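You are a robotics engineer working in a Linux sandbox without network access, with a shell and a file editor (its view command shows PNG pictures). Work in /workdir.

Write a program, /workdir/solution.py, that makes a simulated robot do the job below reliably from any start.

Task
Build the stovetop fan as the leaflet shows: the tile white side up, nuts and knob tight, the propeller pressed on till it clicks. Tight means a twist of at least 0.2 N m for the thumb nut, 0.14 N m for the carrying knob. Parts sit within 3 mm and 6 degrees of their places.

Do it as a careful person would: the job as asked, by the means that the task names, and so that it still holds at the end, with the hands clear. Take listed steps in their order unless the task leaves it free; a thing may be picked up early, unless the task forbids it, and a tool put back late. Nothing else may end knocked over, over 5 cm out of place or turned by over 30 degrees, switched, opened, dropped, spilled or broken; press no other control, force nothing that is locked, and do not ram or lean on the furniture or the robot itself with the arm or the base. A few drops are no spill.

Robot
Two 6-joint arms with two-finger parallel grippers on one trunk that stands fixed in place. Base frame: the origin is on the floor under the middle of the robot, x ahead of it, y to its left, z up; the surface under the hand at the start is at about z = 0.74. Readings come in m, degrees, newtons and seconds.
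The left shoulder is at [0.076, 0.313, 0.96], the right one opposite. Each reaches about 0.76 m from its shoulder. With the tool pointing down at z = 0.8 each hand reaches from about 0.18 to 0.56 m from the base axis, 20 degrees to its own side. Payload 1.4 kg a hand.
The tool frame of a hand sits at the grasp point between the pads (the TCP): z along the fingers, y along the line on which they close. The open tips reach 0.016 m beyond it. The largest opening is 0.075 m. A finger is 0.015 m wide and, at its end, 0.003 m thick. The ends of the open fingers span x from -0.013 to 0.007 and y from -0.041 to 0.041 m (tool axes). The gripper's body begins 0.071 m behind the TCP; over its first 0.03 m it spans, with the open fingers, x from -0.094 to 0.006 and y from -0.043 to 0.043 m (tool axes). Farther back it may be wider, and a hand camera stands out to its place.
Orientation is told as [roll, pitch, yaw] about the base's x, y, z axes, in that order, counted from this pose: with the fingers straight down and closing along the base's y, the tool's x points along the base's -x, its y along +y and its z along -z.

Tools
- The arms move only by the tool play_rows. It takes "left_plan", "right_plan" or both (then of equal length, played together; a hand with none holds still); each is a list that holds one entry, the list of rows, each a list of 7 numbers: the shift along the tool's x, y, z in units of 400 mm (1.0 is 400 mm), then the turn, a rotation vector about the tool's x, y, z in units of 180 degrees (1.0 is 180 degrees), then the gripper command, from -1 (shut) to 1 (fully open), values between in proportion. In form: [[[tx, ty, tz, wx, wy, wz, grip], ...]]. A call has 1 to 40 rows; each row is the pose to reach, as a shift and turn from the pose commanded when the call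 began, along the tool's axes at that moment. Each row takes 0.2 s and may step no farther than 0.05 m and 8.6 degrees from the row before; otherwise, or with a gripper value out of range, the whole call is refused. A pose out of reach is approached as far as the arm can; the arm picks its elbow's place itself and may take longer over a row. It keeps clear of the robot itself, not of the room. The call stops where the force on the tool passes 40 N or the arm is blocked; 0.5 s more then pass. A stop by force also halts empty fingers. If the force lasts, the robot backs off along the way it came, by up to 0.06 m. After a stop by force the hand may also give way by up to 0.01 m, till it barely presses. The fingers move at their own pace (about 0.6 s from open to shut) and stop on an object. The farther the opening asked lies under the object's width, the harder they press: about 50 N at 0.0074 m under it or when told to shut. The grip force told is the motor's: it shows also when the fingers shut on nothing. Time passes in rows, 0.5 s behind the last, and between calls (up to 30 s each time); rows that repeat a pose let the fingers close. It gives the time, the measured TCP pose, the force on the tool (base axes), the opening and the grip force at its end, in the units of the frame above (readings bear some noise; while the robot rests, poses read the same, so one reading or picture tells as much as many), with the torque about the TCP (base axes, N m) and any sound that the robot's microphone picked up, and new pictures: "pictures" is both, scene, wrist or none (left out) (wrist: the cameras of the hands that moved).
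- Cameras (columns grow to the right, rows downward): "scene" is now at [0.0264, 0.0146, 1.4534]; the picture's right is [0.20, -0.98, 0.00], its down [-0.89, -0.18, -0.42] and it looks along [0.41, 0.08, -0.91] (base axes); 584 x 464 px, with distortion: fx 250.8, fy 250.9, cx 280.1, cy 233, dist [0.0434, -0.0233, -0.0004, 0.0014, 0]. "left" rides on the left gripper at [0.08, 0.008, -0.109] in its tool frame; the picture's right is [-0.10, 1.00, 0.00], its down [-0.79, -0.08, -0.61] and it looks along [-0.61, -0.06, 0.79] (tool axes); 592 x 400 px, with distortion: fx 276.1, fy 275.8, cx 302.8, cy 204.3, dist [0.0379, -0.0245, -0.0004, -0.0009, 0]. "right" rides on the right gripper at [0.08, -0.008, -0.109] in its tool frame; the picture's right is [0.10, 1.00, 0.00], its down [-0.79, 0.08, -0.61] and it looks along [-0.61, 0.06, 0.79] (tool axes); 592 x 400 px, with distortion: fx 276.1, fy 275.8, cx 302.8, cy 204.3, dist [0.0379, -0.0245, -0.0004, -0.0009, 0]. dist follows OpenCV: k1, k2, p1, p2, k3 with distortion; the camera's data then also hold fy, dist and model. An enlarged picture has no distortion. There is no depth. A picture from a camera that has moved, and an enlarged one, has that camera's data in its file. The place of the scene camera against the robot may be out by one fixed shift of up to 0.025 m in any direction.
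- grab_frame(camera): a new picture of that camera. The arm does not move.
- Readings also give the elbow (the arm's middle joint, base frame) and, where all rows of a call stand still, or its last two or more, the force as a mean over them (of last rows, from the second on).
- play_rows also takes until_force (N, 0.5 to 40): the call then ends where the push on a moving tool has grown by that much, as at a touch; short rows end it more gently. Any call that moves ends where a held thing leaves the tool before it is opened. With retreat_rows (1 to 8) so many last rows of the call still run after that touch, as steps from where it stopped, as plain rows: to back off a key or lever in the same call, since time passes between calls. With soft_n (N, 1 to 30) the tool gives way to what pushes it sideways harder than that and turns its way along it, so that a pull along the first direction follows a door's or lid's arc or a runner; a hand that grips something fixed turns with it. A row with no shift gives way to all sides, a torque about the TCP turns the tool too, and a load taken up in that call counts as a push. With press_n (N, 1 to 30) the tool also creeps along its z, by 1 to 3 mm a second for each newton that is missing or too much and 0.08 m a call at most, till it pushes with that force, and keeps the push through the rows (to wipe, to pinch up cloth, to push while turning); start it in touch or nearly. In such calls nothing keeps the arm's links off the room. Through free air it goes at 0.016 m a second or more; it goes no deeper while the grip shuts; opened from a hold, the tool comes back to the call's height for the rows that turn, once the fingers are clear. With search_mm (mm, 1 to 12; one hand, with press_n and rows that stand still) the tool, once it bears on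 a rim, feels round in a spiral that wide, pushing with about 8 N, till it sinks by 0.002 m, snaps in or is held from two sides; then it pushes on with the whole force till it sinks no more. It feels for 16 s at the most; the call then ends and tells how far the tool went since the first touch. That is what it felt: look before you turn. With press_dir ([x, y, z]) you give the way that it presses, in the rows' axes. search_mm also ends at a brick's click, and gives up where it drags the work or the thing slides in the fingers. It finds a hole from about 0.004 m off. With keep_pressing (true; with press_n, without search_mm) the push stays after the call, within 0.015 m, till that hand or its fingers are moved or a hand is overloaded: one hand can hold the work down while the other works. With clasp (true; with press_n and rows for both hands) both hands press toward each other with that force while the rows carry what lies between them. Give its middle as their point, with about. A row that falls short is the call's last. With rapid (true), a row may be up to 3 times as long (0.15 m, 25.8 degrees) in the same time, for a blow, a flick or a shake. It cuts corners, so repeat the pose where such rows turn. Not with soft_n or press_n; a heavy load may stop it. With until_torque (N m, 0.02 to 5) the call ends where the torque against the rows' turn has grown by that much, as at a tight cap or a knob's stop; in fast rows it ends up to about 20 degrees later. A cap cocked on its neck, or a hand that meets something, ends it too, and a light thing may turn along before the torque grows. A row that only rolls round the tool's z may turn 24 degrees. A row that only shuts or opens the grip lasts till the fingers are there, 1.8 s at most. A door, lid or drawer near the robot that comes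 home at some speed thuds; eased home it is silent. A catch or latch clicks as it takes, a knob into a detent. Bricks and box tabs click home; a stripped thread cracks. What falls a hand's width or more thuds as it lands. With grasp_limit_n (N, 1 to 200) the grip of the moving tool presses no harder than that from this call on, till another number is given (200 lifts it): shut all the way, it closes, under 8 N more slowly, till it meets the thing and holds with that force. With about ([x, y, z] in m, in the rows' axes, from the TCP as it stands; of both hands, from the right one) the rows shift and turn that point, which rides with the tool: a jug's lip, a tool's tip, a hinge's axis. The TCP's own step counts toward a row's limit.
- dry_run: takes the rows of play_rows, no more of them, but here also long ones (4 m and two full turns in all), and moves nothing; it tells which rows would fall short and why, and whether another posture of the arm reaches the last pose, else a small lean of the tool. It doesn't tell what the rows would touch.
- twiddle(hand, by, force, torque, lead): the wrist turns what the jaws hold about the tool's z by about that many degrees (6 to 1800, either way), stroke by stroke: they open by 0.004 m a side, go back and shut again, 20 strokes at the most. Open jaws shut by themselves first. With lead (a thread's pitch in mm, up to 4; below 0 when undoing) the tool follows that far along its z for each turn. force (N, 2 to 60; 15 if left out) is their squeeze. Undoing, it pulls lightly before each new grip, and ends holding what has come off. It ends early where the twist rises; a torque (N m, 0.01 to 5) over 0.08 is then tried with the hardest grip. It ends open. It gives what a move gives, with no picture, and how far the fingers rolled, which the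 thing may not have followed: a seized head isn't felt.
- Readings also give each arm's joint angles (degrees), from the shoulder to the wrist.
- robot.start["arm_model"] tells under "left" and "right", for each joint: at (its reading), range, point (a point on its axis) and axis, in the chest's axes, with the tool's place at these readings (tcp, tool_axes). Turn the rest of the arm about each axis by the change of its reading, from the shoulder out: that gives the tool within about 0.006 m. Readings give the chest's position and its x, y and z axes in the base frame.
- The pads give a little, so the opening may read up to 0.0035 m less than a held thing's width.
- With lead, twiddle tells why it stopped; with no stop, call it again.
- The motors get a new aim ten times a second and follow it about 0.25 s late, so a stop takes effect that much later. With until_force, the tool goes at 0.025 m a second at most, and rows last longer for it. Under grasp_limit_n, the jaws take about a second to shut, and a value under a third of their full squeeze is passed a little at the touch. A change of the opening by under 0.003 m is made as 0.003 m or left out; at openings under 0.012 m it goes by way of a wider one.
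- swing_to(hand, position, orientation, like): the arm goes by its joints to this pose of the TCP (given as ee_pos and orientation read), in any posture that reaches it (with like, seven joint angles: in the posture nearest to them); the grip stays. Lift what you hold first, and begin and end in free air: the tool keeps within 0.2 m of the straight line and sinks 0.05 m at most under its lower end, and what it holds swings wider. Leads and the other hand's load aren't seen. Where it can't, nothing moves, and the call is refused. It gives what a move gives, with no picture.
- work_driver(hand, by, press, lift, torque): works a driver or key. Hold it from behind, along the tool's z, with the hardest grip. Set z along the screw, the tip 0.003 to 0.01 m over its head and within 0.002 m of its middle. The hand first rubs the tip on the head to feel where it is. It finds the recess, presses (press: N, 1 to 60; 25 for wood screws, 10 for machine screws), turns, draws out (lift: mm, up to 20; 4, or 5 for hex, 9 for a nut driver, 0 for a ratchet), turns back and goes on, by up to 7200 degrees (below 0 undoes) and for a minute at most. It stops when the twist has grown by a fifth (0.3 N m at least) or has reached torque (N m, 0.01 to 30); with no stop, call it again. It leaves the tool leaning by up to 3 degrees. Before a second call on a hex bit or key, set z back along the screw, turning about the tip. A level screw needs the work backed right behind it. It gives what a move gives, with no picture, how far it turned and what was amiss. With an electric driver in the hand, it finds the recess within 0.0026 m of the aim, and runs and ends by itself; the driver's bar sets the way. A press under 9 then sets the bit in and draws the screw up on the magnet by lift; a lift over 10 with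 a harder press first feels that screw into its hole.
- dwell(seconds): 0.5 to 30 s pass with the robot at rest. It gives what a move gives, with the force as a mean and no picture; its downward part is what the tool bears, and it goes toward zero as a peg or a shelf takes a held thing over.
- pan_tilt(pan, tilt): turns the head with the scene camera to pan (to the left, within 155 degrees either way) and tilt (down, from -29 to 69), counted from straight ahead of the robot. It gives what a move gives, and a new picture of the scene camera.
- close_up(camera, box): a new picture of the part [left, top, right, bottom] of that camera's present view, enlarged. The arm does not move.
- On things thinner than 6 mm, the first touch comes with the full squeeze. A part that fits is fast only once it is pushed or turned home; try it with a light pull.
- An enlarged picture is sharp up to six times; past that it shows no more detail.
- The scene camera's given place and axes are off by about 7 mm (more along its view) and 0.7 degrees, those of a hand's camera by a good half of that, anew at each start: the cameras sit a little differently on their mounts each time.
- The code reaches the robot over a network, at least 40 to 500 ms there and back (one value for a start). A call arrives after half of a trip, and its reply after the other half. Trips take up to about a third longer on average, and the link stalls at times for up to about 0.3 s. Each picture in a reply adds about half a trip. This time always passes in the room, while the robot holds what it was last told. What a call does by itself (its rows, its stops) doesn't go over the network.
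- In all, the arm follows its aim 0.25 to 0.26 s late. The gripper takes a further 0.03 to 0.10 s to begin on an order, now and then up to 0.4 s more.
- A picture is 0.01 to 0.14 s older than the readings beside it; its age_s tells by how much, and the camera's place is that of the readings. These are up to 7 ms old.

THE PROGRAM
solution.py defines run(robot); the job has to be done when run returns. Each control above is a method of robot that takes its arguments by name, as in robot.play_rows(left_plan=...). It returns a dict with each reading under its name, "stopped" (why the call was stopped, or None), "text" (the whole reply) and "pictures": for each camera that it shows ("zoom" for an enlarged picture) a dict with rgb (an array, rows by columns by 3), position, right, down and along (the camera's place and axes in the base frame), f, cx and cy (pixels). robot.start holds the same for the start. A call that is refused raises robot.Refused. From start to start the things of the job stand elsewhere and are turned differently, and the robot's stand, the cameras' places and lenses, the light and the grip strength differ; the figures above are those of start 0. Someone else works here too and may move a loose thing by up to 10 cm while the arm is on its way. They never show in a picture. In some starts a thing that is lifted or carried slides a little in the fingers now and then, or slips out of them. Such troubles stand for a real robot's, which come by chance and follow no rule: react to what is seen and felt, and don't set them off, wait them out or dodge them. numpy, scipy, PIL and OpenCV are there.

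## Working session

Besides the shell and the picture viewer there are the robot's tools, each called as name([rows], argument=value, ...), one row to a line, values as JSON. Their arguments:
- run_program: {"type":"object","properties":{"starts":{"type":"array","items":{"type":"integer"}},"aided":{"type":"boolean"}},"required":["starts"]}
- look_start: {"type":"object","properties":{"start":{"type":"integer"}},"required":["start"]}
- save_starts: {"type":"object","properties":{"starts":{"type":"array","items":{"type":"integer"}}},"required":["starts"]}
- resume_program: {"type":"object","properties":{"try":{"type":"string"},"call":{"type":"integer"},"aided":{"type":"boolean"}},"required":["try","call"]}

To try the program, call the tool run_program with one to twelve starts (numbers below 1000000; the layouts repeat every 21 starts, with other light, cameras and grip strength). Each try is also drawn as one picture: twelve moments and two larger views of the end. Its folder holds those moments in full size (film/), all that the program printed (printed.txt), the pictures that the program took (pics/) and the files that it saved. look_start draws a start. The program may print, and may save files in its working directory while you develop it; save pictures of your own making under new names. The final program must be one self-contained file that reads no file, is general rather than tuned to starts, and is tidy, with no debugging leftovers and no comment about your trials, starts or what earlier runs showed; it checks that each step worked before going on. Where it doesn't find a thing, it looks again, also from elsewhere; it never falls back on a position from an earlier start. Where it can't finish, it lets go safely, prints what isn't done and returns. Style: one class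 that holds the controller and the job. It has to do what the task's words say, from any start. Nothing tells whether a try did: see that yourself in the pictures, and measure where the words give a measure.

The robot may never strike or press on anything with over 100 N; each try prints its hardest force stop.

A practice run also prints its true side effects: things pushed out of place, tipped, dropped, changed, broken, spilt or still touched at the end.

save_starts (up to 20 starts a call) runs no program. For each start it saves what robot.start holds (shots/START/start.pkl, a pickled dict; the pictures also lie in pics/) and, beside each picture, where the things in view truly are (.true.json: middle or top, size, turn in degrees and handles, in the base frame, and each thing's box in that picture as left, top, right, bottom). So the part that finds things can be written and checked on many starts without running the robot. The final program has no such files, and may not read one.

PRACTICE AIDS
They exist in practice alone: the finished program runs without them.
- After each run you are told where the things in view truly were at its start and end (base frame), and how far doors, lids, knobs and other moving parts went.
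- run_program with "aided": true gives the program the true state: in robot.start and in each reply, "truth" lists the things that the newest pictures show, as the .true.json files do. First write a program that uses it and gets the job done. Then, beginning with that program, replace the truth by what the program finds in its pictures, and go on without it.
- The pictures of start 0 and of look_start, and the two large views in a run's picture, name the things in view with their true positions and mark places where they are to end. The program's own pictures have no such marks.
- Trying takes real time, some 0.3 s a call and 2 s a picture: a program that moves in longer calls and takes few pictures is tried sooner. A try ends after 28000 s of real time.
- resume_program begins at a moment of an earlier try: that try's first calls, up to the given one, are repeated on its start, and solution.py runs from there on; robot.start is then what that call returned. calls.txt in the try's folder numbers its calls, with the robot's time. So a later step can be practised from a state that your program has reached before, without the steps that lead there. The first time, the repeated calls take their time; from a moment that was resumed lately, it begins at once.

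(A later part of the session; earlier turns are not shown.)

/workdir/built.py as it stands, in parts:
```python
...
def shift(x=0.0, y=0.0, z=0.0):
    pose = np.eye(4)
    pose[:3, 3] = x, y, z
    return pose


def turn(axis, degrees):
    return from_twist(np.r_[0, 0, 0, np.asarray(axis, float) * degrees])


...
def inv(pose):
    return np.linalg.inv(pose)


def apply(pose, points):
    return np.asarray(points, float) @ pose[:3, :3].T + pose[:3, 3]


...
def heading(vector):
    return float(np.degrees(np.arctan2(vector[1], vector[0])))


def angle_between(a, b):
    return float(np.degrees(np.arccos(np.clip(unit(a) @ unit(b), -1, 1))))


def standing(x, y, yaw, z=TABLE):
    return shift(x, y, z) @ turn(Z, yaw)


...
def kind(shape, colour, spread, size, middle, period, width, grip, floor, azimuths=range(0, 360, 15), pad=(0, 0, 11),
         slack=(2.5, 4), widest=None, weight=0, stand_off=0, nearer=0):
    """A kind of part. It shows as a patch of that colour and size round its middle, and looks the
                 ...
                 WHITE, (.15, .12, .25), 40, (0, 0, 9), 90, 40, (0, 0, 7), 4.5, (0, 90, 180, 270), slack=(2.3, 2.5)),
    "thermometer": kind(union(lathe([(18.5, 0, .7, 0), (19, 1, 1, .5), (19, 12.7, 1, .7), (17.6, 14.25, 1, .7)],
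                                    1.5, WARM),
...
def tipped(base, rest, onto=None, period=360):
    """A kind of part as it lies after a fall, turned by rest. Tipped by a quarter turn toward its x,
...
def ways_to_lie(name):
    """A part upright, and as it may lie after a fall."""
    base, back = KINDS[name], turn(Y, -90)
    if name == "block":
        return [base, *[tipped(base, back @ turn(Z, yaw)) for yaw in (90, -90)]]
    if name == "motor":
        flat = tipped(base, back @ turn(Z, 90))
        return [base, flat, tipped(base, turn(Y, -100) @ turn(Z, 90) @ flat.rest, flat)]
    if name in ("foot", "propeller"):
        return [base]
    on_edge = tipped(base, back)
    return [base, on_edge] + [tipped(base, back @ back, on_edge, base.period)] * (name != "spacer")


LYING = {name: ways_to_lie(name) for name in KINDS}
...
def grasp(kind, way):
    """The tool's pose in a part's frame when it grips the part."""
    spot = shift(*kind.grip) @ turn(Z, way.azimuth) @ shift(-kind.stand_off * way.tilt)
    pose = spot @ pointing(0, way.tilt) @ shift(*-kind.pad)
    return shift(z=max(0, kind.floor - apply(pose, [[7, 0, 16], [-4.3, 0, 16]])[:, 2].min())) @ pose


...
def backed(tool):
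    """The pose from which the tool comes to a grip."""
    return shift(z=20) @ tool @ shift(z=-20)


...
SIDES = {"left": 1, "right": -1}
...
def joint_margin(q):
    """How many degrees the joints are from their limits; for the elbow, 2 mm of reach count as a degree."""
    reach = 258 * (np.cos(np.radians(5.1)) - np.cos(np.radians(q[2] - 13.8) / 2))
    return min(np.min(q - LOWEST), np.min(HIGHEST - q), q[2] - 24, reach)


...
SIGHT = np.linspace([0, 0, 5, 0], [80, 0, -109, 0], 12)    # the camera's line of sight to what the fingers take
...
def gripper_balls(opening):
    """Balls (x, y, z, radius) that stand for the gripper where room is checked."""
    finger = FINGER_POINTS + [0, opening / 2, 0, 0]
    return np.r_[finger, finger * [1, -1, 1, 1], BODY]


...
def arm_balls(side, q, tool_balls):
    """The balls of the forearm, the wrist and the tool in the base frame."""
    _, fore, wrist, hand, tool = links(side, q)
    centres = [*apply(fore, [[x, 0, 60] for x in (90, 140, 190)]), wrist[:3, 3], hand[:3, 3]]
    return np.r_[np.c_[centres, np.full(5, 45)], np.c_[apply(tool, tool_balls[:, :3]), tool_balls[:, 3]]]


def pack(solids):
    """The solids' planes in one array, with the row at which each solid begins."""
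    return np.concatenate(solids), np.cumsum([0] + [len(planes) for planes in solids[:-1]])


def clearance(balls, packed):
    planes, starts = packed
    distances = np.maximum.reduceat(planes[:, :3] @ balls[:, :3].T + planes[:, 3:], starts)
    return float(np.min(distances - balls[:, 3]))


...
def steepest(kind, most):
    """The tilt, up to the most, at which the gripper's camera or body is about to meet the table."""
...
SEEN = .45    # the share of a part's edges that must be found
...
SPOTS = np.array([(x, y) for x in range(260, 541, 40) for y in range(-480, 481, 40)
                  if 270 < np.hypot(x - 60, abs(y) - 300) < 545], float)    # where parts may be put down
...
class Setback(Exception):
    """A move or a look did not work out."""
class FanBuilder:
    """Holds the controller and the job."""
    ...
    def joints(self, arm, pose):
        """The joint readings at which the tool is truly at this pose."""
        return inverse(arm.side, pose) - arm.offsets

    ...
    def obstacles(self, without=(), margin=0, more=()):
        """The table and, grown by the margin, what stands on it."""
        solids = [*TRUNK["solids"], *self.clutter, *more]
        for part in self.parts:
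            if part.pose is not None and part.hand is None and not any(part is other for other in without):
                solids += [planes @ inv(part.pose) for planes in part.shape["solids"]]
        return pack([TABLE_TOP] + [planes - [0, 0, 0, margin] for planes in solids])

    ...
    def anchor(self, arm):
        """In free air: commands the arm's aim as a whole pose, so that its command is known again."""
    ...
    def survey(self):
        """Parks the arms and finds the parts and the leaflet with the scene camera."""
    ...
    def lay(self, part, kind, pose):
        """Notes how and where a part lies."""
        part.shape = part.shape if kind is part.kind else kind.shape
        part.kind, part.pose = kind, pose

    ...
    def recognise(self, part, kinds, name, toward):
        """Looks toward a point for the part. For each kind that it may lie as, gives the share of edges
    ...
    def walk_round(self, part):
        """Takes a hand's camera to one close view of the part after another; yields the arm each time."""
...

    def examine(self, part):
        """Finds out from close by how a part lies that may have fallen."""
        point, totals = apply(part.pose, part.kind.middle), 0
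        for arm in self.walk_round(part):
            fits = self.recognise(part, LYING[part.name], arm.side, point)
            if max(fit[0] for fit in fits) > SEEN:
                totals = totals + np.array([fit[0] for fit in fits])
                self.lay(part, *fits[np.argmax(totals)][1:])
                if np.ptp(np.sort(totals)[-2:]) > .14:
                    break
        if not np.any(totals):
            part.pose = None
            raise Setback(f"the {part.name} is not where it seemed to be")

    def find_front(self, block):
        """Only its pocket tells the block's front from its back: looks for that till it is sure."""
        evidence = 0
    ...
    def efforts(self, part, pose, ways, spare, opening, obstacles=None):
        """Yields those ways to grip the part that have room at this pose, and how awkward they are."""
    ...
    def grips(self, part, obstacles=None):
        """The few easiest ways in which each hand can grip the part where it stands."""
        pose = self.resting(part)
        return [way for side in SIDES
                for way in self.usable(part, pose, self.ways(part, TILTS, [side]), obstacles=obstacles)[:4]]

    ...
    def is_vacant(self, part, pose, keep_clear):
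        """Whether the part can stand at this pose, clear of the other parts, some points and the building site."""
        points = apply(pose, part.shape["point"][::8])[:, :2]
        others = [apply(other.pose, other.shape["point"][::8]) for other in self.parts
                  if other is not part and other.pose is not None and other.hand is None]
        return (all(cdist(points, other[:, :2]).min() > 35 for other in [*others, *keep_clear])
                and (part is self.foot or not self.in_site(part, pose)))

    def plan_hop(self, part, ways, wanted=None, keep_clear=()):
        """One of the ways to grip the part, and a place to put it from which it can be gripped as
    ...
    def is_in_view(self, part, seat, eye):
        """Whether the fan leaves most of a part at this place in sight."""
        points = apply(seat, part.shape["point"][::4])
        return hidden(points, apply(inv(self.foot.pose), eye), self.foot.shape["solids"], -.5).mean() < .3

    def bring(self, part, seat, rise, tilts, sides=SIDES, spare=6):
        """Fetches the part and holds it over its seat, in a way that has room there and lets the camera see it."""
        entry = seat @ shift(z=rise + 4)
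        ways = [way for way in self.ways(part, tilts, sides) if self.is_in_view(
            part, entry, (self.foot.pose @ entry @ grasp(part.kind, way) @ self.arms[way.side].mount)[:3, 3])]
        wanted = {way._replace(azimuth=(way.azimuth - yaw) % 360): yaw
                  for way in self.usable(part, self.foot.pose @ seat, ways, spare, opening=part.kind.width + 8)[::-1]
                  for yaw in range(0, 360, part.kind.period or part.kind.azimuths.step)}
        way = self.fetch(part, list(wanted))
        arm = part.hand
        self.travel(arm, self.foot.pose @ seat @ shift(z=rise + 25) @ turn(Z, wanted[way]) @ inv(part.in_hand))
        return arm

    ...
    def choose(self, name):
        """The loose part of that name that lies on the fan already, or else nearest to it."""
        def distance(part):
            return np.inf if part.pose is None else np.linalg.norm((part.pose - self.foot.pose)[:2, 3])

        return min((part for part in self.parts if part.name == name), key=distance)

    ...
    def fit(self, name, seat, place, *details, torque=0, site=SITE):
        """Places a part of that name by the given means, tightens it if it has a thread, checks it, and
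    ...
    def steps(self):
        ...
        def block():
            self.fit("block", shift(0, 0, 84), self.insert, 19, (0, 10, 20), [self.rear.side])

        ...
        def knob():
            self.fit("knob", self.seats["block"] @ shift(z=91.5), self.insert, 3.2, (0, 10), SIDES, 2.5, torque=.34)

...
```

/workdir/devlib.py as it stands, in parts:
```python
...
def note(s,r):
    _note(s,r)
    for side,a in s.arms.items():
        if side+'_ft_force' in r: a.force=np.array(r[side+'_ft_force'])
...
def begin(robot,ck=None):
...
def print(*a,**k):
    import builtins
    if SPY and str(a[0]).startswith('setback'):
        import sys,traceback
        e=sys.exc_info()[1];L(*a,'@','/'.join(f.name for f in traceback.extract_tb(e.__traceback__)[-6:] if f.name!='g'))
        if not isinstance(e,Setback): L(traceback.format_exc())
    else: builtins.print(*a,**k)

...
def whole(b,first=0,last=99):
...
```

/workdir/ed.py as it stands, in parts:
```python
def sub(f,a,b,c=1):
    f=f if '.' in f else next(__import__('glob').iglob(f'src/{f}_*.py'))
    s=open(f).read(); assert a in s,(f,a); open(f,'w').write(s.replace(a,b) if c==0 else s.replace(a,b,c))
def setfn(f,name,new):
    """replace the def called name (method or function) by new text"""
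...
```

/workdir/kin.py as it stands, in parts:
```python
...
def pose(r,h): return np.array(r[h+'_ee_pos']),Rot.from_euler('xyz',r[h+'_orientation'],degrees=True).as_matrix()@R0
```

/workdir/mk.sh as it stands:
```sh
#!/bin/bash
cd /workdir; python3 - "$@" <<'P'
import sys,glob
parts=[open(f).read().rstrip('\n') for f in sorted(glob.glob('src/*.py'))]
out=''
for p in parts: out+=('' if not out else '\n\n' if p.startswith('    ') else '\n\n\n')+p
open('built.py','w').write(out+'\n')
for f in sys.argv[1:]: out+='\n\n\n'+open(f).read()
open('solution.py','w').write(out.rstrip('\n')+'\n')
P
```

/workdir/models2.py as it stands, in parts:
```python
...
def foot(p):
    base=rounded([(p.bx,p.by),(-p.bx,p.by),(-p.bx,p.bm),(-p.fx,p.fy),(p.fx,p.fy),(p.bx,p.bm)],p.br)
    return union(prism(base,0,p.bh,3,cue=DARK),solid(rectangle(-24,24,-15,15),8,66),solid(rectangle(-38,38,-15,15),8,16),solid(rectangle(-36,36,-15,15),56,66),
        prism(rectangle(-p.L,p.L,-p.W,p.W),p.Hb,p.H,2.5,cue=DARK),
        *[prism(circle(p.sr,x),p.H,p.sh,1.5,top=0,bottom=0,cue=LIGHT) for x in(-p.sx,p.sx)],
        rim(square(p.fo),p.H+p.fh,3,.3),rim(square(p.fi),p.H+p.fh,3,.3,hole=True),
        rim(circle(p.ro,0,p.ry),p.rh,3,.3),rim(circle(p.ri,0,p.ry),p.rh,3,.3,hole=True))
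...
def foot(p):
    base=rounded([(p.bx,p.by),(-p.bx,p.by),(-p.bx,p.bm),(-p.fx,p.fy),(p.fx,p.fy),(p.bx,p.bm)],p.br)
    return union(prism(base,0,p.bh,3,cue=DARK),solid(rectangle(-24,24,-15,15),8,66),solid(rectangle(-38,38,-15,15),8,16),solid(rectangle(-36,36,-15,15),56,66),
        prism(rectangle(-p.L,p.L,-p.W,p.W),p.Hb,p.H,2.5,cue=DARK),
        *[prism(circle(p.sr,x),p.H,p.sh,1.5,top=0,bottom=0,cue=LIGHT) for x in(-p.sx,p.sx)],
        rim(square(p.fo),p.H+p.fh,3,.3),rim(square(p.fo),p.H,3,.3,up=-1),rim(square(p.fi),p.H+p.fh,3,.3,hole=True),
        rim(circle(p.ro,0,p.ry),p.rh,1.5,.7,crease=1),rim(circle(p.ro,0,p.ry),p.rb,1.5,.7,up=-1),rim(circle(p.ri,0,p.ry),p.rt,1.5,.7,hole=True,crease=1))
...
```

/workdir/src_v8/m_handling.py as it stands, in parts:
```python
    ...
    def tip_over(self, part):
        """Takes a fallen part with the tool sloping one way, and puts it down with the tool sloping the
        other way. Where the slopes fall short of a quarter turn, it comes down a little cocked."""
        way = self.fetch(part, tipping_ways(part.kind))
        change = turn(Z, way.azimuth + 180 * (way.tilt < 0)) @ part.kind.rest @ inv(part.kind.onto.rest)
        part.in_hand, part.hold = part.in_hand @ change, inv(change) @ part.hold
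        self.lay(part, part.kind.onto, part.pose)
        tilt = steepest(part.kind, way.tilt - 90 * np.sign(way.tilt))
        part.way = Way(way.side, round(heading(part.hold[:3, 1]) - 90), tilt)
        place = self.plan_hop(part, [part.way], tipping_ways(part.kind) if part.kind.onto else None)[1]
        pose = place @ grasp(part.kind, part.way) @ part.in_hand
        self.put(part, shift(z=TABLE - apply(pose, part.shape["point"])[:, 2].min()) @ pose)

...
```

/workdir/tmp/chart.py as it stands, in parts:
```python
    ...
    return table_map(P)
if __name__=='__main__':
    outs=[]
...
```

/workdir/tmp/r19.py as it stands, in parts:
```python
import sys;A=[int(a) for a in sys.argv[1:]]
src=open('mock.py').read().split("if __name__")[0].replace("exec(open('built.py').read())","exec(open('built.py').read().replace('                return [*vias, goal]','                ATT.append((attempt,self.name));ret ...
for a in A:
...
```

```bash
cd /workdir; grep -nE "STEP 10|setback|PICK|EXAMINE|MAKE_|fit fan" runs/074_start52/log.txt | awk -F'[][ ]' '$2>940 && $2<1160' | cut -c1-200; grep -n "TRUE" runs/074_start52/log.txt | sed -n 9,11p | cut -c1-300
```

```text
782:[944 1543s] STEP 10 the knob cpu 175
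783:[944 1543s] PICK knob ('left', 0, 35) [617.33 312.72]
802:[967 1589s] PICK knob ('right', 210, 35) [459.94  82.34]
834:[1003 1650s] PICK knob ('left', 75, 20) [ 427.67 -118.09]
853:[1027 1701s] PICK knob ('right', 285, 30) [462.03  80.58]
876:[1054 1748s] PICK knob ('left', 165, 20) [ 424.3  -120.64]
908:[1090 1809s] PICK knob ('left', 225, 20) [501.38  40.42]
926:[1111 1838s] PICK knob ('left', 270, 20) [502.13  37.45]
944:[1132 1865s] setback: the knob does not come to lie as needed @ attempt/knob/fit/insert/bring/fetch
947:[1146 1878s]   fit fan q=0.63 at [346.86  19.35 738.93] yaw -47.1 tilt 0.2 d [ 0.89 -1.64 -1.33 -0.59 -0.47 -0.51]
953:[1149 1878s] EXAMINE knob
958:[1152 1892s] PICK knob ('left', 315, 10) [502.3  39.1]
761:[915 1510s] TRUE the second thumb nut [0.32, 0.006, 0.791] -47.0 therm 1,-57,15 y-74 t0 | tile -1,-0,79 y0 t0 | block 1,-3,134 y1 t0 | space -61,-0,79 y1 t0 | space 61,1,79 y-139 t0 | nut 60,1,98 y39 t0 | nut -60,-1,98 y-155 t0
780:[944 1543s] TRUE the check of the first nut [0.32, 0.006, 0.791] -47.0 therm -0,-58,15 y-74 t0 | tile -1,-0,79 y0 t0 | block 1,-3,134 y1 t0 | space -61,-0,79 y1 t0 | space 60,1,79 y-139 t0 | nut 60,1,98 y39 t0 | nut -60,-1,98 y-157 t0
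1062:[1362 2308s] TRUE the knob [0.322, 0.012, 0.791] -49.0 therm 1,-57,15 y-74 t0 | tile 0,-0,79 y0 t0 | block 1,-4,134 y0 t0 | space -60,-1,79 y1 t0 | space 60,1,79 y-139 t0 | nut 60,1,98 y39 t0 | nut -59,0,98 y-157 t0 | knob 2,0,190 y-93 t0
```

```bash
cd /workdir; cat > tmp/kn.py <<'E'
import sys,glob,pickle
exec(open('built.py').read())
np.set_printoptions(precision=1,suppress=True,linewidth=200)
def load(f):
    b=FanBuilder.__new__(FanBuilder);d=pickle.load(open(f,'rb'));b.__dict__.update(d);b.setbacks=0
    for p in b.parts: p.kind=LYING[p.name][getattr(p,"lie",0)]
    return b
def margins(b,name,seat,rise,tilts,sides):
    part=b.choose(name);entry=seat@shift(z=rise+4)
    ways = [way for way in b.ways(part, tilts, sides) if b.is_in_view(part, entry, (b.foot.pose @ entry @ grasp(part.kind, way) @ b.arms[way.side].mount)[:3, 3])]
    out={}
    for side in sides:
        for spare in range(30,-1,-1):
            if any(b.efforts(part,b.foot.pose@seat,[w for w in ways if w.side==side],spare,part.kind.width+8)): out[side[0]]=spare;break
    return out
if __name__=='__main__':
  for r in sorted(glob.glob('runs/07[34]_start*')):
    o=[]
    for k,name,seat,rise,tilts,sides in [(1,'thermometer',lambda b:shift(0,-58,8),5,(35,40),SIDES),(2,'tile',lambda b:shift(0,0,73.4),2.9,(0,10,20),SIDES),(5,'block',lambda b:shift(0,0,84),19,(0,10,20),['left']),(6,'nut',lambda b:shift(-60,0,90.6),7,(30,35,40),['right']),(7,'nut',lambda b:shift(60,0,90.6),7,(30,35,40),['right']),(9,'knob',lambda b:b.seats['block']@shift(z=91.5),3.2,(0,10),SIDES),(10,'motor',lambda b:b.seats['block']@shift(0,-26.4,39.6),28.2,(40,45),SIDES)]:
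        try: b=load(f'{r}/s{k}.pkl')
        except FileNotFoundError: continue
        o.append(f'{name[:3]} {margins(b,name,seat(b),rise,tilts,sides)}'.replace("'",""))
        if name=='knob': o.append(str(np.r_[b.foot.pose[:2,3],heading(b.foot.pose[:3,0])]))
    print(r[5:],*o)
E
OMP_NUM_THREADS=1 python3 tmp/kn.py
```

```text
073_start18 the {} til {l: 30, r: 30} blo {l: 30} nut {r: 30} nut {r: 30} kno {l: 14, r: 5} [345.2  19.4 -45.9] mot {l: 0, r: 30}
073_start20 the {r: 30} til {l: 30, r: 30} blo {l: 30} nut {r: 30} nut {r: 30} kno {l: 12, r: 18} [339.   16.1 -45.6] mot {l: 9, r: 30}
073_start21 the {r: 30} til {l: 30, r: 30} blo {l: 30} nut {r: 30} nut {r: 30} kno {l: 13, r: 6} [348.6  23.2 -45.8] mot {l: 2, r: 30}
073_start23 the {r: 30} til {l: 30, r: 30} blo {l: 30} nut {r: 30} nut {r: 30} kno {l: 12, r: 11} [340.   20.5 -49.1] mot {l: 4, r: 30}
073_start24 the {r: 30} til {l: 30, r: 30} blo {l: 30} nut {r: 30} nut {r: 30} kno {l: 9, r: 6} [346.8  18.2 -48.2] mot {l: 1, r: 30}
073_start25 the {r: 30} til {l: 30, r: 30} blo {l: 30} nut {r: 30} nut {r: 30} kno {l: 10, r: 8} [347.   22.  -45.1] mot {l: 1, r: 30}
073_start27 the {r: 30} til {l: 30, r: 30} blo {l: 30} nut {r: 30} nut {r: 30} kno {l: 11, r: 8} [343.6  21.5 -48.5] mot {l: 1, r: 30}
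073_start28 the {r: 30} til {l: 30, r: 30} blo {l: 30} nut {r: 30} nut {r: 30} kno {l: 7, r: 7} [349.5  14.9 -49.5] mot {l: 1, r: 30}
073_start33 the {r: 30} til {l: 30, r: 30} blo {l: 30} nut {r: 30} nut {r: 30} kno {l: 9, r: 6} [344.2  17.9 -46.8] mot {l: 3, r: 30}
073_start34 the {} til {l: 30, r: 30} blo {l: 30} nut {r: 11} nut {r: 30} kno {l: 9, r: 6} [351.2  18.4 -46.8] mot {l: 1, r: 30}
073_start36 the {r: 30} til {l: 30, r: 30} blo {l: 30} nut {r: 30} nut {r: 30} kno {l: 10, r: 5} [336.3  30.1 -40.9] mot {r: 30}
073_start38 the {r: 30} til {l: 30, r: 30} blo {l: 30} nut {r: 8} nut {r: 30} kno {l: 9, r: 4} [343.5  20.9 -43.3] mot {r: 30}
074_start29 the {r: 30} til {l: 30, r: 30} blo {l: 30} nut {r: 30} nut {r: 30} kno {l: 10, r: 5} [347.9  18.5 -44.9] mot {r: 30}
074_start30 the {r: 30} til {l: 30, r: 30} blo {l: 30} nut {r: 9} nut {r: 30} kno {l: 13, r: 5} [345.1  21.  -44.3] mot {r: 30}
074_start32 the {r: 30} til {l: 30, r: 30} blo {l: 30} nut {r: 30} nut {r: 30} kno {l: 10, r: 9} [347.2  17.2 -48.5] mot {l: 3, r: 30}
074_start35 the {r: 30} til {l: 30, r: 30} blo {l: 30} nut {r: 30} nut {r: 30} kno {l: 9, r: 11} [332.2  21.9 -45.8] mot {r: 30}
074_start37 the {r: 30} til {l: 30, r: 30} blo {l: 30} nut {r: 10} nut {r: 30} kno {l: 10, r: 4} [350.7  26.4 -49.5] mot {l: 7, r: 30}
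074_start40 the {r: 30} til {l: 30, r: 30} blo {l: 30} nut {r: 30} nut {r: 30} kno {l: 13, r: 6} [345.   19.4 -47.1] mot {l: 3, r: 30}
074_start41 the {r: 30} til {l: 30, r: 30} blo {l: 30} nut {r: 30} nut {r: 30} kno {l: 11, r: 16} [345.3  16.4 -49.5] mot {l: 3, r: 30}
074_start42 the {r: 30} til {l: 30, r: 30} blo {l: 30} nut {r: 30} nut {r: 30} kno {l: 13, r: 7} [346.3  22.2 -45.7] mot {r: 30}
074_start43 the {r: 30} til {l: 30, r: 30} blo {l: 30} nut {r: 6} nut {r: 30} kno {l: 12, r: 9} [347.4  23.9 -48.1] mot {l: 5, r: 30}
074_start46 the {r: 30} til {l: 30, r: 30} blo {l: 30} nut {r: 30} nut {r: 30} kno {l: 10, r: 9} [345.6  18.1 -54.5] mot {l: 9, r: 30}
074_start47 the {r: 30} til {l: 30, r: 30} blo {l: 30}
074_start52 the {r: 30} til {l: 30, r: 30} blo {l: 30} nut {r: 30} nut {r: 30} kno {l: 7, r: 5} [347.4  21.1 -46.6] mot {l: 2, r: 30}
```

```bash
cd /workdir; cat > tmp/kn2.py <<'E'
exec(open('tmp/kn.py').read().split("if __name__")[0])
def table(b,name,seat,rise,tilts,sides):
    part=b.choose(name);entry=seat@shift(z=rise+4);print(name,part.pose[:3,3],'fan',b.foot.pose[:3,3],heading(b.foot.pose[:3,0]),np.degrees(b.foot.pose[2,:2]))
    for side in sides:
      for tilt in tilts:
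        o=[]
        for w in b.ways(part,[tilt],[side]):
            arm=b.arms[side];hold=b.foot.pose@seat@grasp(part.kind,w);q=b.joints(arm,hold);over=b.joints(arm,backed(hold));m=min(joint_margin(q),joint_margin(over)+3)
            if m>0:
                v=b.is_in_view(part, entry, (b.foot.pose @ entry @ grasp(part.kind, w) @ arm.mount)[:3, 3]);e=list(b.efforts(part,b.foot.pose@seat,[w],0,part.kind.width+8))
                o.append(f'{w.azimuth}:{m:.0f}{"" if v else "H"}{"" if e else "X"}')
        print(side,tilt,*o)
b=load('runs/074_start52/s9.pkl');table(b,'knob',b.seats['block']@shift(z=91.5),3.2,(0,10,20),SIDES)
print([(p.name,p.pose[:2,3]) for p in b.parts])
b=load('runs/074_start43/s6.pkl');table(b,'nut',shift(-60,0,90.6),7,(30,35,40),['right'])
b=load('runs/074_start42/s6.pkl');table(b,'nut',shift(-60,0,90.6),7,(30,35,40),['right'])
E
OMP_NUM_THREADS=1 python3 tmp/kn2.py
```

```text
knob [617.3 312.7 737.7] fan [347.4  21.1 740.3] -46.598129913888584 [-0.5  0.8]
left 0
left 10 0:7 15:7 30:6 45:5 60:2 300:2 315:4 330:6 345:7
left 20 0:23 15:23 30:20 45:16 60:10 75:3 285:2 300:9 315:15 330:19 345:22
right 0
right 10 45:2 60:4 75:5 90:5 105:5 120:4 135:3 150:1
right 20 30:6 45:13 60:18 75:22 90:23 105:23 120:20 135:16 150:10 165:3
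[('foot', array([347.4,  21.1])), ('propeller', array([653.3, -98.9])), ('motor', array([532.9, -80.1])), ('knob', array([617.3, 312.7]))]
nut [ 493.1 -286.   740.5] fan [346.6  20.7 739. ] -45.33216026793343 [-0.2 -0.4]
right 30 10:7 20:18X 30:30X 40:39X 50:46X 60:52X 70:57X 80:61X 90:63X 100:64X 110:63X 120:61X 130:58HX 140:53HX 150:48HX 160:41HX 170:33HX 180:24HX 190:15HX 200:7HX
right 35 10:4X 20:16X 30:28X 40:40X 50:51X 60:58X 70:62X 80:60X 90:58X 100:57X 110:58X 120:59X 130:62X 140:60HX 150:53HX 160:44HX 170:34HX 180:24HX 190:13HX 200:3HX
right 40 10:1X 20:13X 30:26X 40:40X 50:50X 60:55X 70:57X 80:54X 90:52X 100:51X 110:51X 120:53X 130:56X 140:56HX 150:51HX 160:47HX 170:36HX 180:24HX 190:11HX
nut [ 424.6 -124.1  743.2] fan [346.6  27.  741.7] -45.03540315066779 [-0.6  0.5]
right 30 10:10 20:19X 30:28X 40:36X 50:43X 60:50X 70:55X 80:58X 90:61X 100:61X 110:61X 120:59X 130:56X 140:51HX 150:45HX 160:38HX 170:30HX 180:22HX 190:13HX 200:4HX
right 35 10:7 20:19 30:29 40:39 50:48X 60:56X 70:61X 80:58X 90:57X 100:56X 110:56X 120:58X 130:60X 140:58HX 150:50HX 160:42HX 170:32HX 180:22HX 190:11HX
right 40 10:4X 20:16X 30:29X 40:42X 50:51X 60:56X 70:56X 80:52X 90:50X 100:50X 110:50X 120:52X 130:55X 140:55HX 150:50HX 160:45HX 170:34HX 180:21HX 190:8HX
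```

```bash
cd /workdir; cat > tmp/kn2.py <<'E'
exec(open('tmp/kn.py').read().split("if __name__")[0])
b=load('runs/074_start52/s9.pkl')
def fetch(part,wanted):
    print(len(wanted),{(w.side,w.tilt) for w in wanted});ways=b.grips(part);print(ways)
    print([(tuple(s.astype(int)),b.is_vacant(part,standing(*s,0),()),any(b.efforts(part,standing(*s,0),wanted,14,part.kind.opening))) for s in SPOTS if s[1]>100 and s[0]>450])
    w,p=b.plan_hop(part,ways,wanted);print(w,p[:3,3]);raise SystemExit
b.fetch=fetch
b.bring(b.choose('knob'),b.seats['block']@shift(z=91.5),3.2,(0,10))
E
OMP_NUM_THREADS=1 python3 tmp/kn2.py | sed 's/np.int64//g' | cut -c1-1500; sed -n 783,802p runs/074_start52/log.txt | cut -c1-200
```

```text
24 {('left', 10)}
[Way(side='left', azimuth=0, tilt=30), Way(side='left', azimuth=345, tilt=30), Way(side='left', azimuth=15, tilt=30), Way(side='left', azimuth=0, tilt=35)]
[(((460), (120)), True, True), (((460), (160)), True, True), (((460), (200)), True, True), (((460), (240)), True, True), (((460), (280)), True, True), (((460), (320)), True, True), (((460), (360)), True, True), (((460), (400)), True, True), (((460), (440)), True, True), (((460), (480)), True, True), (((500), (120)), True, True), (((500), (160)), True, True), (((500), (200)), True, True), (((500), (240)), True, True), (((500), (280)), True, True), (((500), (320)), True, True), (((500), (360)), True, True), (((500), (400)), True, True), (((500), (440)), True, True), (((500), (480)), True, True), (((540), (120)), True, False), (((540), (160)), True, True), (((540), (200)), True, True), (((540), (240)), True, True), (((540), (280)), True, True), (((540), (320)), True, True), (((540), (360)), True, True), (((540), (400)), True, True), (((540), (440)), True, True), (((540), (480)), True, False)]
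Way(side='left', azimuth=0, tilt=30) [540. 320. 740.]
[944 1543s] PICK knob ('left', 0, 35) [617.33 312.72]
[946 1558s]     mv r  d [-121.1  -49.4   43.4   -4.2    0.4   94.6] err [-0.28  0.62 -0.44 -0.21  0.59 -0.29] mm [-1.2 -4.  -0.4] F [-0.3 -1.5 -0.3] sag [-0.   0.6  0.3 -0.2  0.2 -0.1]
[948 1564s]     mv l  d [ 58.   56.3 -36.3 -44.5  -1.4  -2.1] err [-0.09 -0.52  0.07  0.1  -0.21 -1.1 ] mm [0.5 1.1 4.1] F [0.2 0.5 0.5] sag [-0.   0.4  0.3  0.2 -0.2 -0.5]
[949 1564s]   fit knob q=0.76 at [617.63 311.29 740.53] yaw -0.6 tilt 1.1 d [ 0.33 -1.41  2.84 -0.14 -0.89  0.  ]
[950 1566s]     mv l  d [ 0.1  1.9  0.4 -1.7  0.1  1.3] err [ 0.07 -0.26  0.27 -0.4   0.22  0.37] mm [ 0.7 -0.2  1.4] F [ 0.   0.9 -0.1] sag [-0.   0.3  0.3  0.  -0.2 -0.4]
[951 1566s]   fit knob q=0.75 at [617.39 309.36 740.57] yaw -0.6 tilt 1.3 d [-0.22 -1.94  0.05 -0.12 -0.23 -0.  ]
[952 1568s]     mv l  d [ 0.2  6.6 -2.9 -3.3 -0.1 -0.1] err [ 0.19 -0.64  0.63 -0.38  0.06  0.14] mm [-0.2 -1.7  3. ] F [-3.1  0.3 -0.4] sag [-0.   0.3  0.3  0.  -0.2 -0.4]
[953 1568s]   fit knob q=0.82 at [618.07 309.59 740.08] yaw -0.6 tilt 0.5 d [ 0.67  0.24 -0.51  0.07  0.83  0.  ]
[954 1569s]     mv l  d [ 0.   0.   1.4 -2.2  0.7  0. ] err [ 0.03 -0.1  -0.05  0.2   0.14  0.01] mm [-0.1  0.1  0.9] F [-1.6 -1.1  0. ] sag [-0.   0.3  0.3  0.  -0.2 -0.4]
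[955 1569s]   fit knob q=0.81 at [617.83 309.45 740.15] yaw -0.6 tilt 0.2 d [-0.24 -0.15  0.07  0.02  0.27 -0.  ]
[957 1571s]   fit knob q=0.80 at [618.25 309.52 739.99] yaw 0.1 tilt 0.2 d [ 0.34 -0.17 -0.23 -0.53 -0.01  0.23]
[958 1573s]     mv l knob d [-0.  -6.5 -0.1  6.6 -0.  -0. ] err [-0.02 -0.03  0.17  0.11  0.    0.01] mm [-1.3  0.1 -0.8] F [ 1.6  0.  -0.5] sag [-0.   0.3  0.4  0.1 -0.2 -0.4]
[959 1573s]   fit knob q=0.80 at [610.92 309.45 787.29] yaw 0.0 tilt 0.3 d [-0.19 -0.    0.02 -0.01  0.08  0.  ]
[960 1581s]     mv l knob d [ 21.    4.4  -7.2  41.1 -36.  -93.6] err [ 0.17 -0.06 -0.25 -0.63  0.99  1.49] mm [3.2 0.5 0.2] F [-1.4  0.7 -0.4] sag [-0.   0.2  0.2 -0.2 -0.2 -0.4]
[961 1581s]   fit knob q=0.80 at [463.39  80.8  770.1 ] yaw -112.9 tilt 1.0 d [ 0.16 -0.01 -0.03  0.08 -0.09 -0.04]
[962 1583s]     mv l knob d [-0.1  2.5  1.5 -3.  -0.9 -1.4] err [ 0.05  0.   -0.17  0.54  0.52  0.43] mm [-1.2  1.6  0.3] F [ 0.9 -0.6  0.2] sag [-0.   0.2  0.2 -0.1  0.  -0.2]
[963 1585s]     mv l knob d [-0.1  1.1  0.6 -2.1 -0.5 -0.4] err [ 0.18 -0.41 -0.47  1.01  0.34  0.41] mm [-0.6 -0.3  4.7] F [0.8 0.1 2.2] sag [-0.   0.2  0.2 -0.1  0.  -0.2]
[966 1589s]     mv l  d [-1.5 -3.  -3.2  7.3  0.1 -1.8] err [ 0.11  0.49 -0.23 -0.34  0.23  0.58] mm [ 0.7 -0.4 -3.1] F [ 1.2 -1.2 -1.3] sag [ 0.   0.4  0.2 -0.1 -0.2 -0.2]
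[967 1589s]   fit knob q=0.74 at [459.94  82.34 741.16] yaw -113.7 tilt 0.7 d [-2.46 -0.39  1.16  0.12 -0.74 -0.  ]
[967 1589s] PICK knob ('right', 210, 35) [459.94  82.34]
```

```bash
cd /workdir; cat > tmp/kn3.py <<'E'
exec(open('tmp/kn.py').read().split("if __name__")[0])
def clr(b,name,seat,rise,tilts,sides,spare=6):
    part=b.choose(name);entry=seat@shift(z=rise+4);pose=b.foot.pose@seat
    near=pack([planes @ inv(place) for shape, place in [(part.shape,pose),(b.foot.shape,b.foot.pose)] for planes in shape["solids"]]);obst=b.obstacles([part,b.foot],7)
    balls=np.r_[gripper_balls(part.kind.width+8),SIGHT];o=[]
    for w in b.ways(part,tilts,sides):
        arm=b.arms[w.side];hold=pose@grasp(part.kind,w);q=b.joints(arm,hold);over=b.joints(arm,backed(hold));m=min(joint_margin(q),joint_margin(over)+3)
        if m>spare and b.is_in_view(part, entry, (b.foot.pose @ entry @ grasp(part.kind, w) @ arm.mount)[:3, 3]):
            placed,raised=(arm_balls(arm.side,a+arm.offsets,balls) for a in (q,over))
            o.append((round(min(clearance(placed[:-len(SIGHT)],near),clearance(np.r_[placed,raised],obst)),1),round(m),w.side[0]+str(w.azimuth),w.tilt))
    return sum(x[0]>1.5 for x in o),max(o,default=None)
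for r in sorted(glob.glob('runs/07[34]_start*')):
    o=[]
    for k,name,seat,rise,tilts,sides in [(1,'thermometer',lambda b:shift(0,-58,8),5,(35,40),SIDES),(3,'spacer',lambda b:shift(60,0,74),29,(0,10,20),SIDES),(5,'block',lambda b:shift(0,0,84),19,(0,10,20),['left']),(6,'nut',lambda b:shift(-60,0,96.6),7,(30,35,40),['right']),(7,'nut',lambda b:shift(60,0,96.6),7,(30,35,40),['right']),(9,'knob',lambda b:b.seats['block']@shift(z=97.5),3.2,(0,10),SIDES),(10,'motor',lambda b:b.seats['block']@shift(0,-26.4,39.6),28.2,(40,45),SIDES)]:
        try: b=load(f'{r}/s{k}.pkl')
        except FileNotFoundError: continue
        n,best=clr(b,name,seat(b),rise,tilts,sides);o.append(f'{name[:3]} {n}:{best and best[0]}/{best and best[1]}')
    print(r[5:],*o,sep=' | ')
E
OMP_NUM_THREADS=1 python3 tmp/kn3.py
```

```text
073_start18 | the 0:-3.2/16 | spa 86:2.6/49 | blo 9:5.0/14 | nut 7:4.0/16 | nut 13:4.1/14 | kno 9:4.2/13 | mot 2:4.2/36
073_start20 | the 4:2.8/25 | spa 79:2.6/58 | blo 7:5.0/9 | nut 11:4.0/18 | nut 16:4.1/26 | kno 23:4.2/10 | mot 4:4.2/34
073_start21 | the 4:2.8/30 | spa 86:2.6/49 | blo 9:5.0/13 | nut 8:4.0/17 | nut 14:4.1/15 | kno 9:4.2/12 | mot 2:4.2/38
073_start23 | the 4:2.8/28 | spa 82:2.6/51 | blo 8:5.0/11 | nut 8:4.0/22 | nut 14:4.1/20 | kno 14:4.2/11 | mot 2:4.2/34
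073_start24 | the 4:2.8/28 | spa 81:2.6/48 | blo 8:5.0/9 | nut 7:4.0/17 | nut 14:4.1/16 | kno 5:4.2/8 | mot 2:4.2/35
073_start25 | the 4:2.8/29 | spa 80:2.6/48 | blo 8:5.0/10 | nut 8:4.0/19 | nut 15:4.1/18 | kno 7:4.2/9 | mot 2:4.2/37
073_start27 | the 4:2.8/28 | spa 82:2.6/49 | blo 8:5.0/11 | nut 7:4.0/19 | nut 15:4.1/19 | kno 11:4.2/10 | mot 2:4.2/36
073_start28 | the 4:2.8/29 | spa 79:2.6/49 | blo 6:5.0/8 | nut 8:4.0/19 | nut 15:4.1/18 | kno 1:4.2/6 | mot 2:4.2/35
073_start33 | the 4:2.8/28 | spa 83:2.6/48 | blo 8:5.0/10 | nut 8:4.0/18 | nut 14:4.1/15 | kno 5:4.2/8 | mot 2:4.2/37
073_start34 | the 0:-3.2/7 | spa 79:2.6/49 | blo 8:5.0/9 | nut 8:4.0/19 | nut 13:4.1/17 | kno 5:4.2/8 | mot 2:4.2/36
073_start36 | the 4:2.8/28 | spa 82:2.6/48 | blo 7:5.0/9 | nut 7:4.0/17 | nut 15:4.1/15 | kno 6:4.2/9 | mot 2:4.2/35
073_start38 | the 4:2.8/28 | spa 80:2.6/47 | blo 7:5.0/9 | nut 6:4.0/16 | nut 14:4.1/14 | kno 5:4.2/8 | mot 2:4.2/36
074_start29 | the 4:2.8/29 | spa 81:2.6/47 | blo 8:5.0/10 | nut 7:4.0/17 | nut 13:4.1/14 | kno 5:4.2/9 | mot 2:4.2/36
074_start30 | the 4:2.8/30 | spa 82:2.6/48 | blo 8:5.0/12 | nut 6:4.0/17 | nut 14:4.1/15 | kno 9:4.2/12 | mot 2:4.2/37
074_start32 | the 4:2.8/29 | spa 83:2.6/50 | blo 8:5.0/11 | nut 7:4.0/18 | nut 15:4.1/17 | kno 10:4.2/9 | mot 2:4.2/35
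074_start35 | the 4:2.8/29 | spa 82:2.6/53 | blo 8:5.0/9 | nut 7:4.0/21 | nut 16:4.1/21 | kno 12:4.2/9 | mot 2:4.2/35
074_start37 | the 4:2.8/30 | spa 81:2.6/47 | blo 8:5.0/9 | nut 8:4.0/18 | nut 15:4.1/18 | kno 6:4.2/9 | mot 3:4.2/38
074_start40 | the 4:2.8/29 | spa 83:2.6/49 | blo 9:5.0/14 | nut 8:4.0/19 | nut 14:4.1/16 | kno 9:4.2/12 | mot 2:4.2/36
074_start41 | the 4:2.8/28 | spa 79:2.6/57 | blo 7:5.0/9 | nut 9:4.0/19 | nut 16:4.1/27 | kno 18:4.2/10 | mot 2:4.2/35
074_start42 | the 4:2.8/29 | spa 86:2.6/48 | blo 9:5.0/13 | nut 8:4.0/18 | nut 14:4.1/16 | kno 9:4.2/12 | mot 2:4.2/36
074_start43 | the 4:2.8/30 | spa 85:2.6/51 | blo 8:5.0/12 | nut 7:4.0/18 | nut 15:4.1/21 | kno 12:4.2/11 | mot 2:4.2/37
074_start46 | the 4:2.8/29 | spa 83:2.6/48 | blo 8:5.0/10 | nut 7:4.0/19 | nut 16:4.1/21 | kno 11:4.2/9 | mot 3:4.2/37
074_start47 | the 4:2.8/28 | spa 82:2.6/50 | blo 8:5.0/11
074_start52 | the 4:2.8/29 | spa 78:2.6/45 | blo 6:5.0/7 | nut 7:4.0/16 | nut 13:4.1/14 | kno 0:None/None | mot 2:4.2/38
```

```bash
cd /workdir; python3 - <<'E'
from ed import *
sub('p','''self.insert, 3.2, (0, 10), SIDES, 2.5, torque=.34)''','''self.insert, 3.2, (0, 10, 15), SIDES, 2.5, torque=.34)''')
sub('n','''        way = self.fetch(part, list(wanted))
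''','''        if not wanted:
            raise Setback(f"there is no room to bring the {part.name} to its place")
        way = self.fetch(part, list(wanted))
''')
sub('c','''        return [base, *[tipped(base, back @ turn(Z, yaw)) for yaw in (90, -90)]]
''','''        return [base, tipped(base, back @ turn(Z, 90)), tipped(base, turn(Y, -79.5) @ turn(Z, -90))]
''')
sub('m','''        tilt = steepest(part.kind, way.tilt - 90 * np.sign(way.tilt))
''','''        tilt = steepest(part.kind, way.tilt - min(90, angle_between(change[:3, 2], Z)) * np.sign(way.tilt))
''')
setfn('l','examine','''
    def examine(self, part):
        """Finds out from close by how a part lies that may have fallen."""
        point, views = apply(part.pose, part.kind.middle), []
        for arm in self.walk_round(part):
            fits = self.recognise(part, LYING[part.name], arm.side, point)
            if max(fit[0] for fit in fits) > SEEN:
                views.append(fits)
                totals = np.sum([[fit[0] for fit in view] for view in views], 0)
                self.lay(part, *max((view[np.argmax(totals)] for view in views), key=lambda fit: fit[0])[1:])
                if np.ptp(np.sort(totals)[-2:]) > .14:
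                    break
        if not views:
            part.pose = None
            raise Setback(f"the {part.name} is not where it seemed to be")
''')
E
grep -n "azimuth.*heading\|np.sign(way.tilt)" src/m_handling.py; cat dev_b.py dev_c.py | head -60; sed -n 412,418p runs/074_start47/calls.txt | cut -c1-150
```

```text
158:        tilt = steepest(part.kind, way.tilt - min(90, angle_between(change[:3, 2], Z)) * np.sign(way.tilt))
SH=[]
def truth_of(b,p):
    b.call('grab_frame',camera='scene')
    T=[t for t in SPY.truth if t['name'].split()[-1]==p.name]
    t=min(T,key=lambda t:np.linalg.norm(np.array(t['centre'][:2])*1000-p.pose[:2,3]));L('TRUE',p.name,t['centre'],t['yaw'],t['tilt'],t['size']);return t
def shots(b,p):
    k=LYING[p.name].index(p.kind) if False else [x is p.kind for x in LYING[p.name]].index(True)
    for a in b.arms.values(): b.park(a)
    t=truth_of(b,p);pt=apply(p.pose,p.kind.middle)
    SH.append(dict(name=p.name,k=k,cam='scene',pose=p.pose,t=t,pic=small(b.zoom('scene',pt[None],p.kind.size+20))))
    for a in itertools.islice(b.walk_round(p),3):
        SH.append(dict(name=p.name,k=k,cam=a.side,pose=p.pose,t=t,pic=small(b.zoom(a.side,pt[None],p.kind.size+20))))
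    pickle.dump(SH,open('shots.pkl','wb'))
@guarded
def run(robot):
    global SEEN
    b=begin(robot);b.get_ready()
    x=int(round(robot.start['left_ee_pos'][0]*1e4))
    import glob
    st=next(s for s in (1,3,5,8) if int(round(pickle.load(open(f'/workdir/shots/{s}/start.pkl','rb'))['left_ee_pos'][0]*1e4))in range(x-8,x+9))
    SEEN=.25
    for n,idx in {1:[('nut',(1,2)),('block',(1,))],3:[('knob',(1,2)),('block',(2,))],5:[('tile',(1,2)),('spacer',(1,))],8:[('thermometer',(1,2)),('motor',(1,2))]}[st]:
        p=b.choose(n)
        try:
            b.make_ready(p);shots(b,p)
            for i in idx: knock(b,p,LYING[n][i]);shots(b,p)
            while p.kind.onto: b.tip_over(p);truth_of(b,p)
        except Setback as e:
            L('setback',e);b.free_hands();b.survey()
@guarded
def run(robot):
    b=begin(robot,'047_start1/motorover.pkl');b.note(robot.start)
    r=b.rear;f=b.front
    m=f.load;seat=shift(0,-26.4,123.6)
    b.bring=lambda *a:f
    b.slot_in(m,seat,28.2,(35,40,45));del b.bring
    save(b,'motorin')
    b.confirm(f,m,seat)
    save(b,'motor')
412 708.1 s play_rows
413 709.2 s play_rows
414 715.4 s play_rows
415 716.5 s swing_to
416 718.1 s play_rows
417 718.4 s close_up
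418 718.9 s close_up
```

```bash
cd /workdir; grep -E "TRUE block" runs/070_start*/log.txt | cut -c1-160; cat > dev_r.py <<'E'
@guarded
def run(robot):
    b=begin(robot,'074_start47/s5.pkl');b.note(robot.start)
    for a in b.arms.values(): a.aim=a.q;b.anchor(a)
    b.block=part(b,'block');b.block.pose=None;b.fallen.add('block');b.survey()
    whole(b,6,7)
E
./mk.sh devlib.py dev_r.py
```

```text
runs/070_start1/log.txt:[132 234s] TRUE block [0.587, 0.217, 0.79] -105.0 0 [0.15, 0.059, 0.101]
runs/070_start1/log.txt:[165 302s] TRUE block [0.587, 0.217, 0.79] -105.0 0 [0.15, 0.059, 0.101]
runs/070_start1/log.txt:[197 362s] TRUE block [0.587, 0.217, 0.79] -105.0 0 [0.15, 0.059, 0.101]
runs/070_start3/log.txt:[235 467s] TRUE block [0.456, 0.117, 0.79] -44.0 0 [0.15, 0.059, 0.101]
runs/070_start3/log.txt:[295 601s] TRUE block [0.334, -0.332, 0.769] 6.0 90 [0.15, 0.059, 0.101]
runs/070_start3/log.txt:[325 672s] TRUE block [0.338, -0.364, 0.79] 37.0 0 [0.15, 0.059, 0.101]
```

resume_program(try="074_start47", call=416, aided=true)

```text
start 47: the program ran to its end; ended at 1482 s after 337 calls; force stops 0; side effects: none; picture: runs/075_start47/film.png
truly, at the start (base frame, m): fan foot middle [0.544, -0.114, 0.791], turned -98.0 degrees; round thermometer middle [0.675, -0.061, 0.747], turned -18.0 degrees; thermo tile middle [0.55, 0.313, 0.745], turned 97.0 degrees; finned block middle [0.736, 0.172, 0.79], turned -101.0 degrees; fan motor middle [0.513, -0.245, 0.755], turned -71.0 degrees; insulating spacer middle [0.465, 0.054, 0.745], turned 142.0 degrees; insulating spacer middle [0.393, 0.096, 0.745], turned -37.0 degrees; thumb nut middle [0.394, -0.095, 0.747], turned -74.0 degrees; thumb nut middle [0.696, -0.179, 0.747], turned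 -12.0 degrees; carrying knob middle [0.482, 0.348, 0.754], turned 44.0 degrees; propeller middle [0.536, -0.502, 0.755], turned 27.0 degrees
truly, at the end (base frame, m): fan foot middle [0.332, 0.006, 0.791], turned -45.0 degrees; round thermometer middle [0.304, -0.022, 0.755], turned 28.0 degrees; thermo tile middle [0.345, 0.019, 0.819], turned 45.0 degrees; finned block middle [0.343, 0.016, 0.874], turned -45.0 degrees; fan motor middle [0.513, -0.245, 0.755], turned -71.0 degrees; insulating spacer middle [0.386, -0.023, 0.819], turned 6.0 degrees; insulating spacer middle [0.302, 0.061, 0.819], turned -50.0 degrees; thumb nut middle [0.303, 0.062, 0.838], turned -136.0 degrees; thumb nut middle [0.696, -0.179, 0.747], turned -12.0 degrees; carrying knob middle [0.482, 0.348, 0.754], turned 44.0 degrees; propeller middle [0.536, -0.502, 0.755], turned 27.0 degrees
DONE
```

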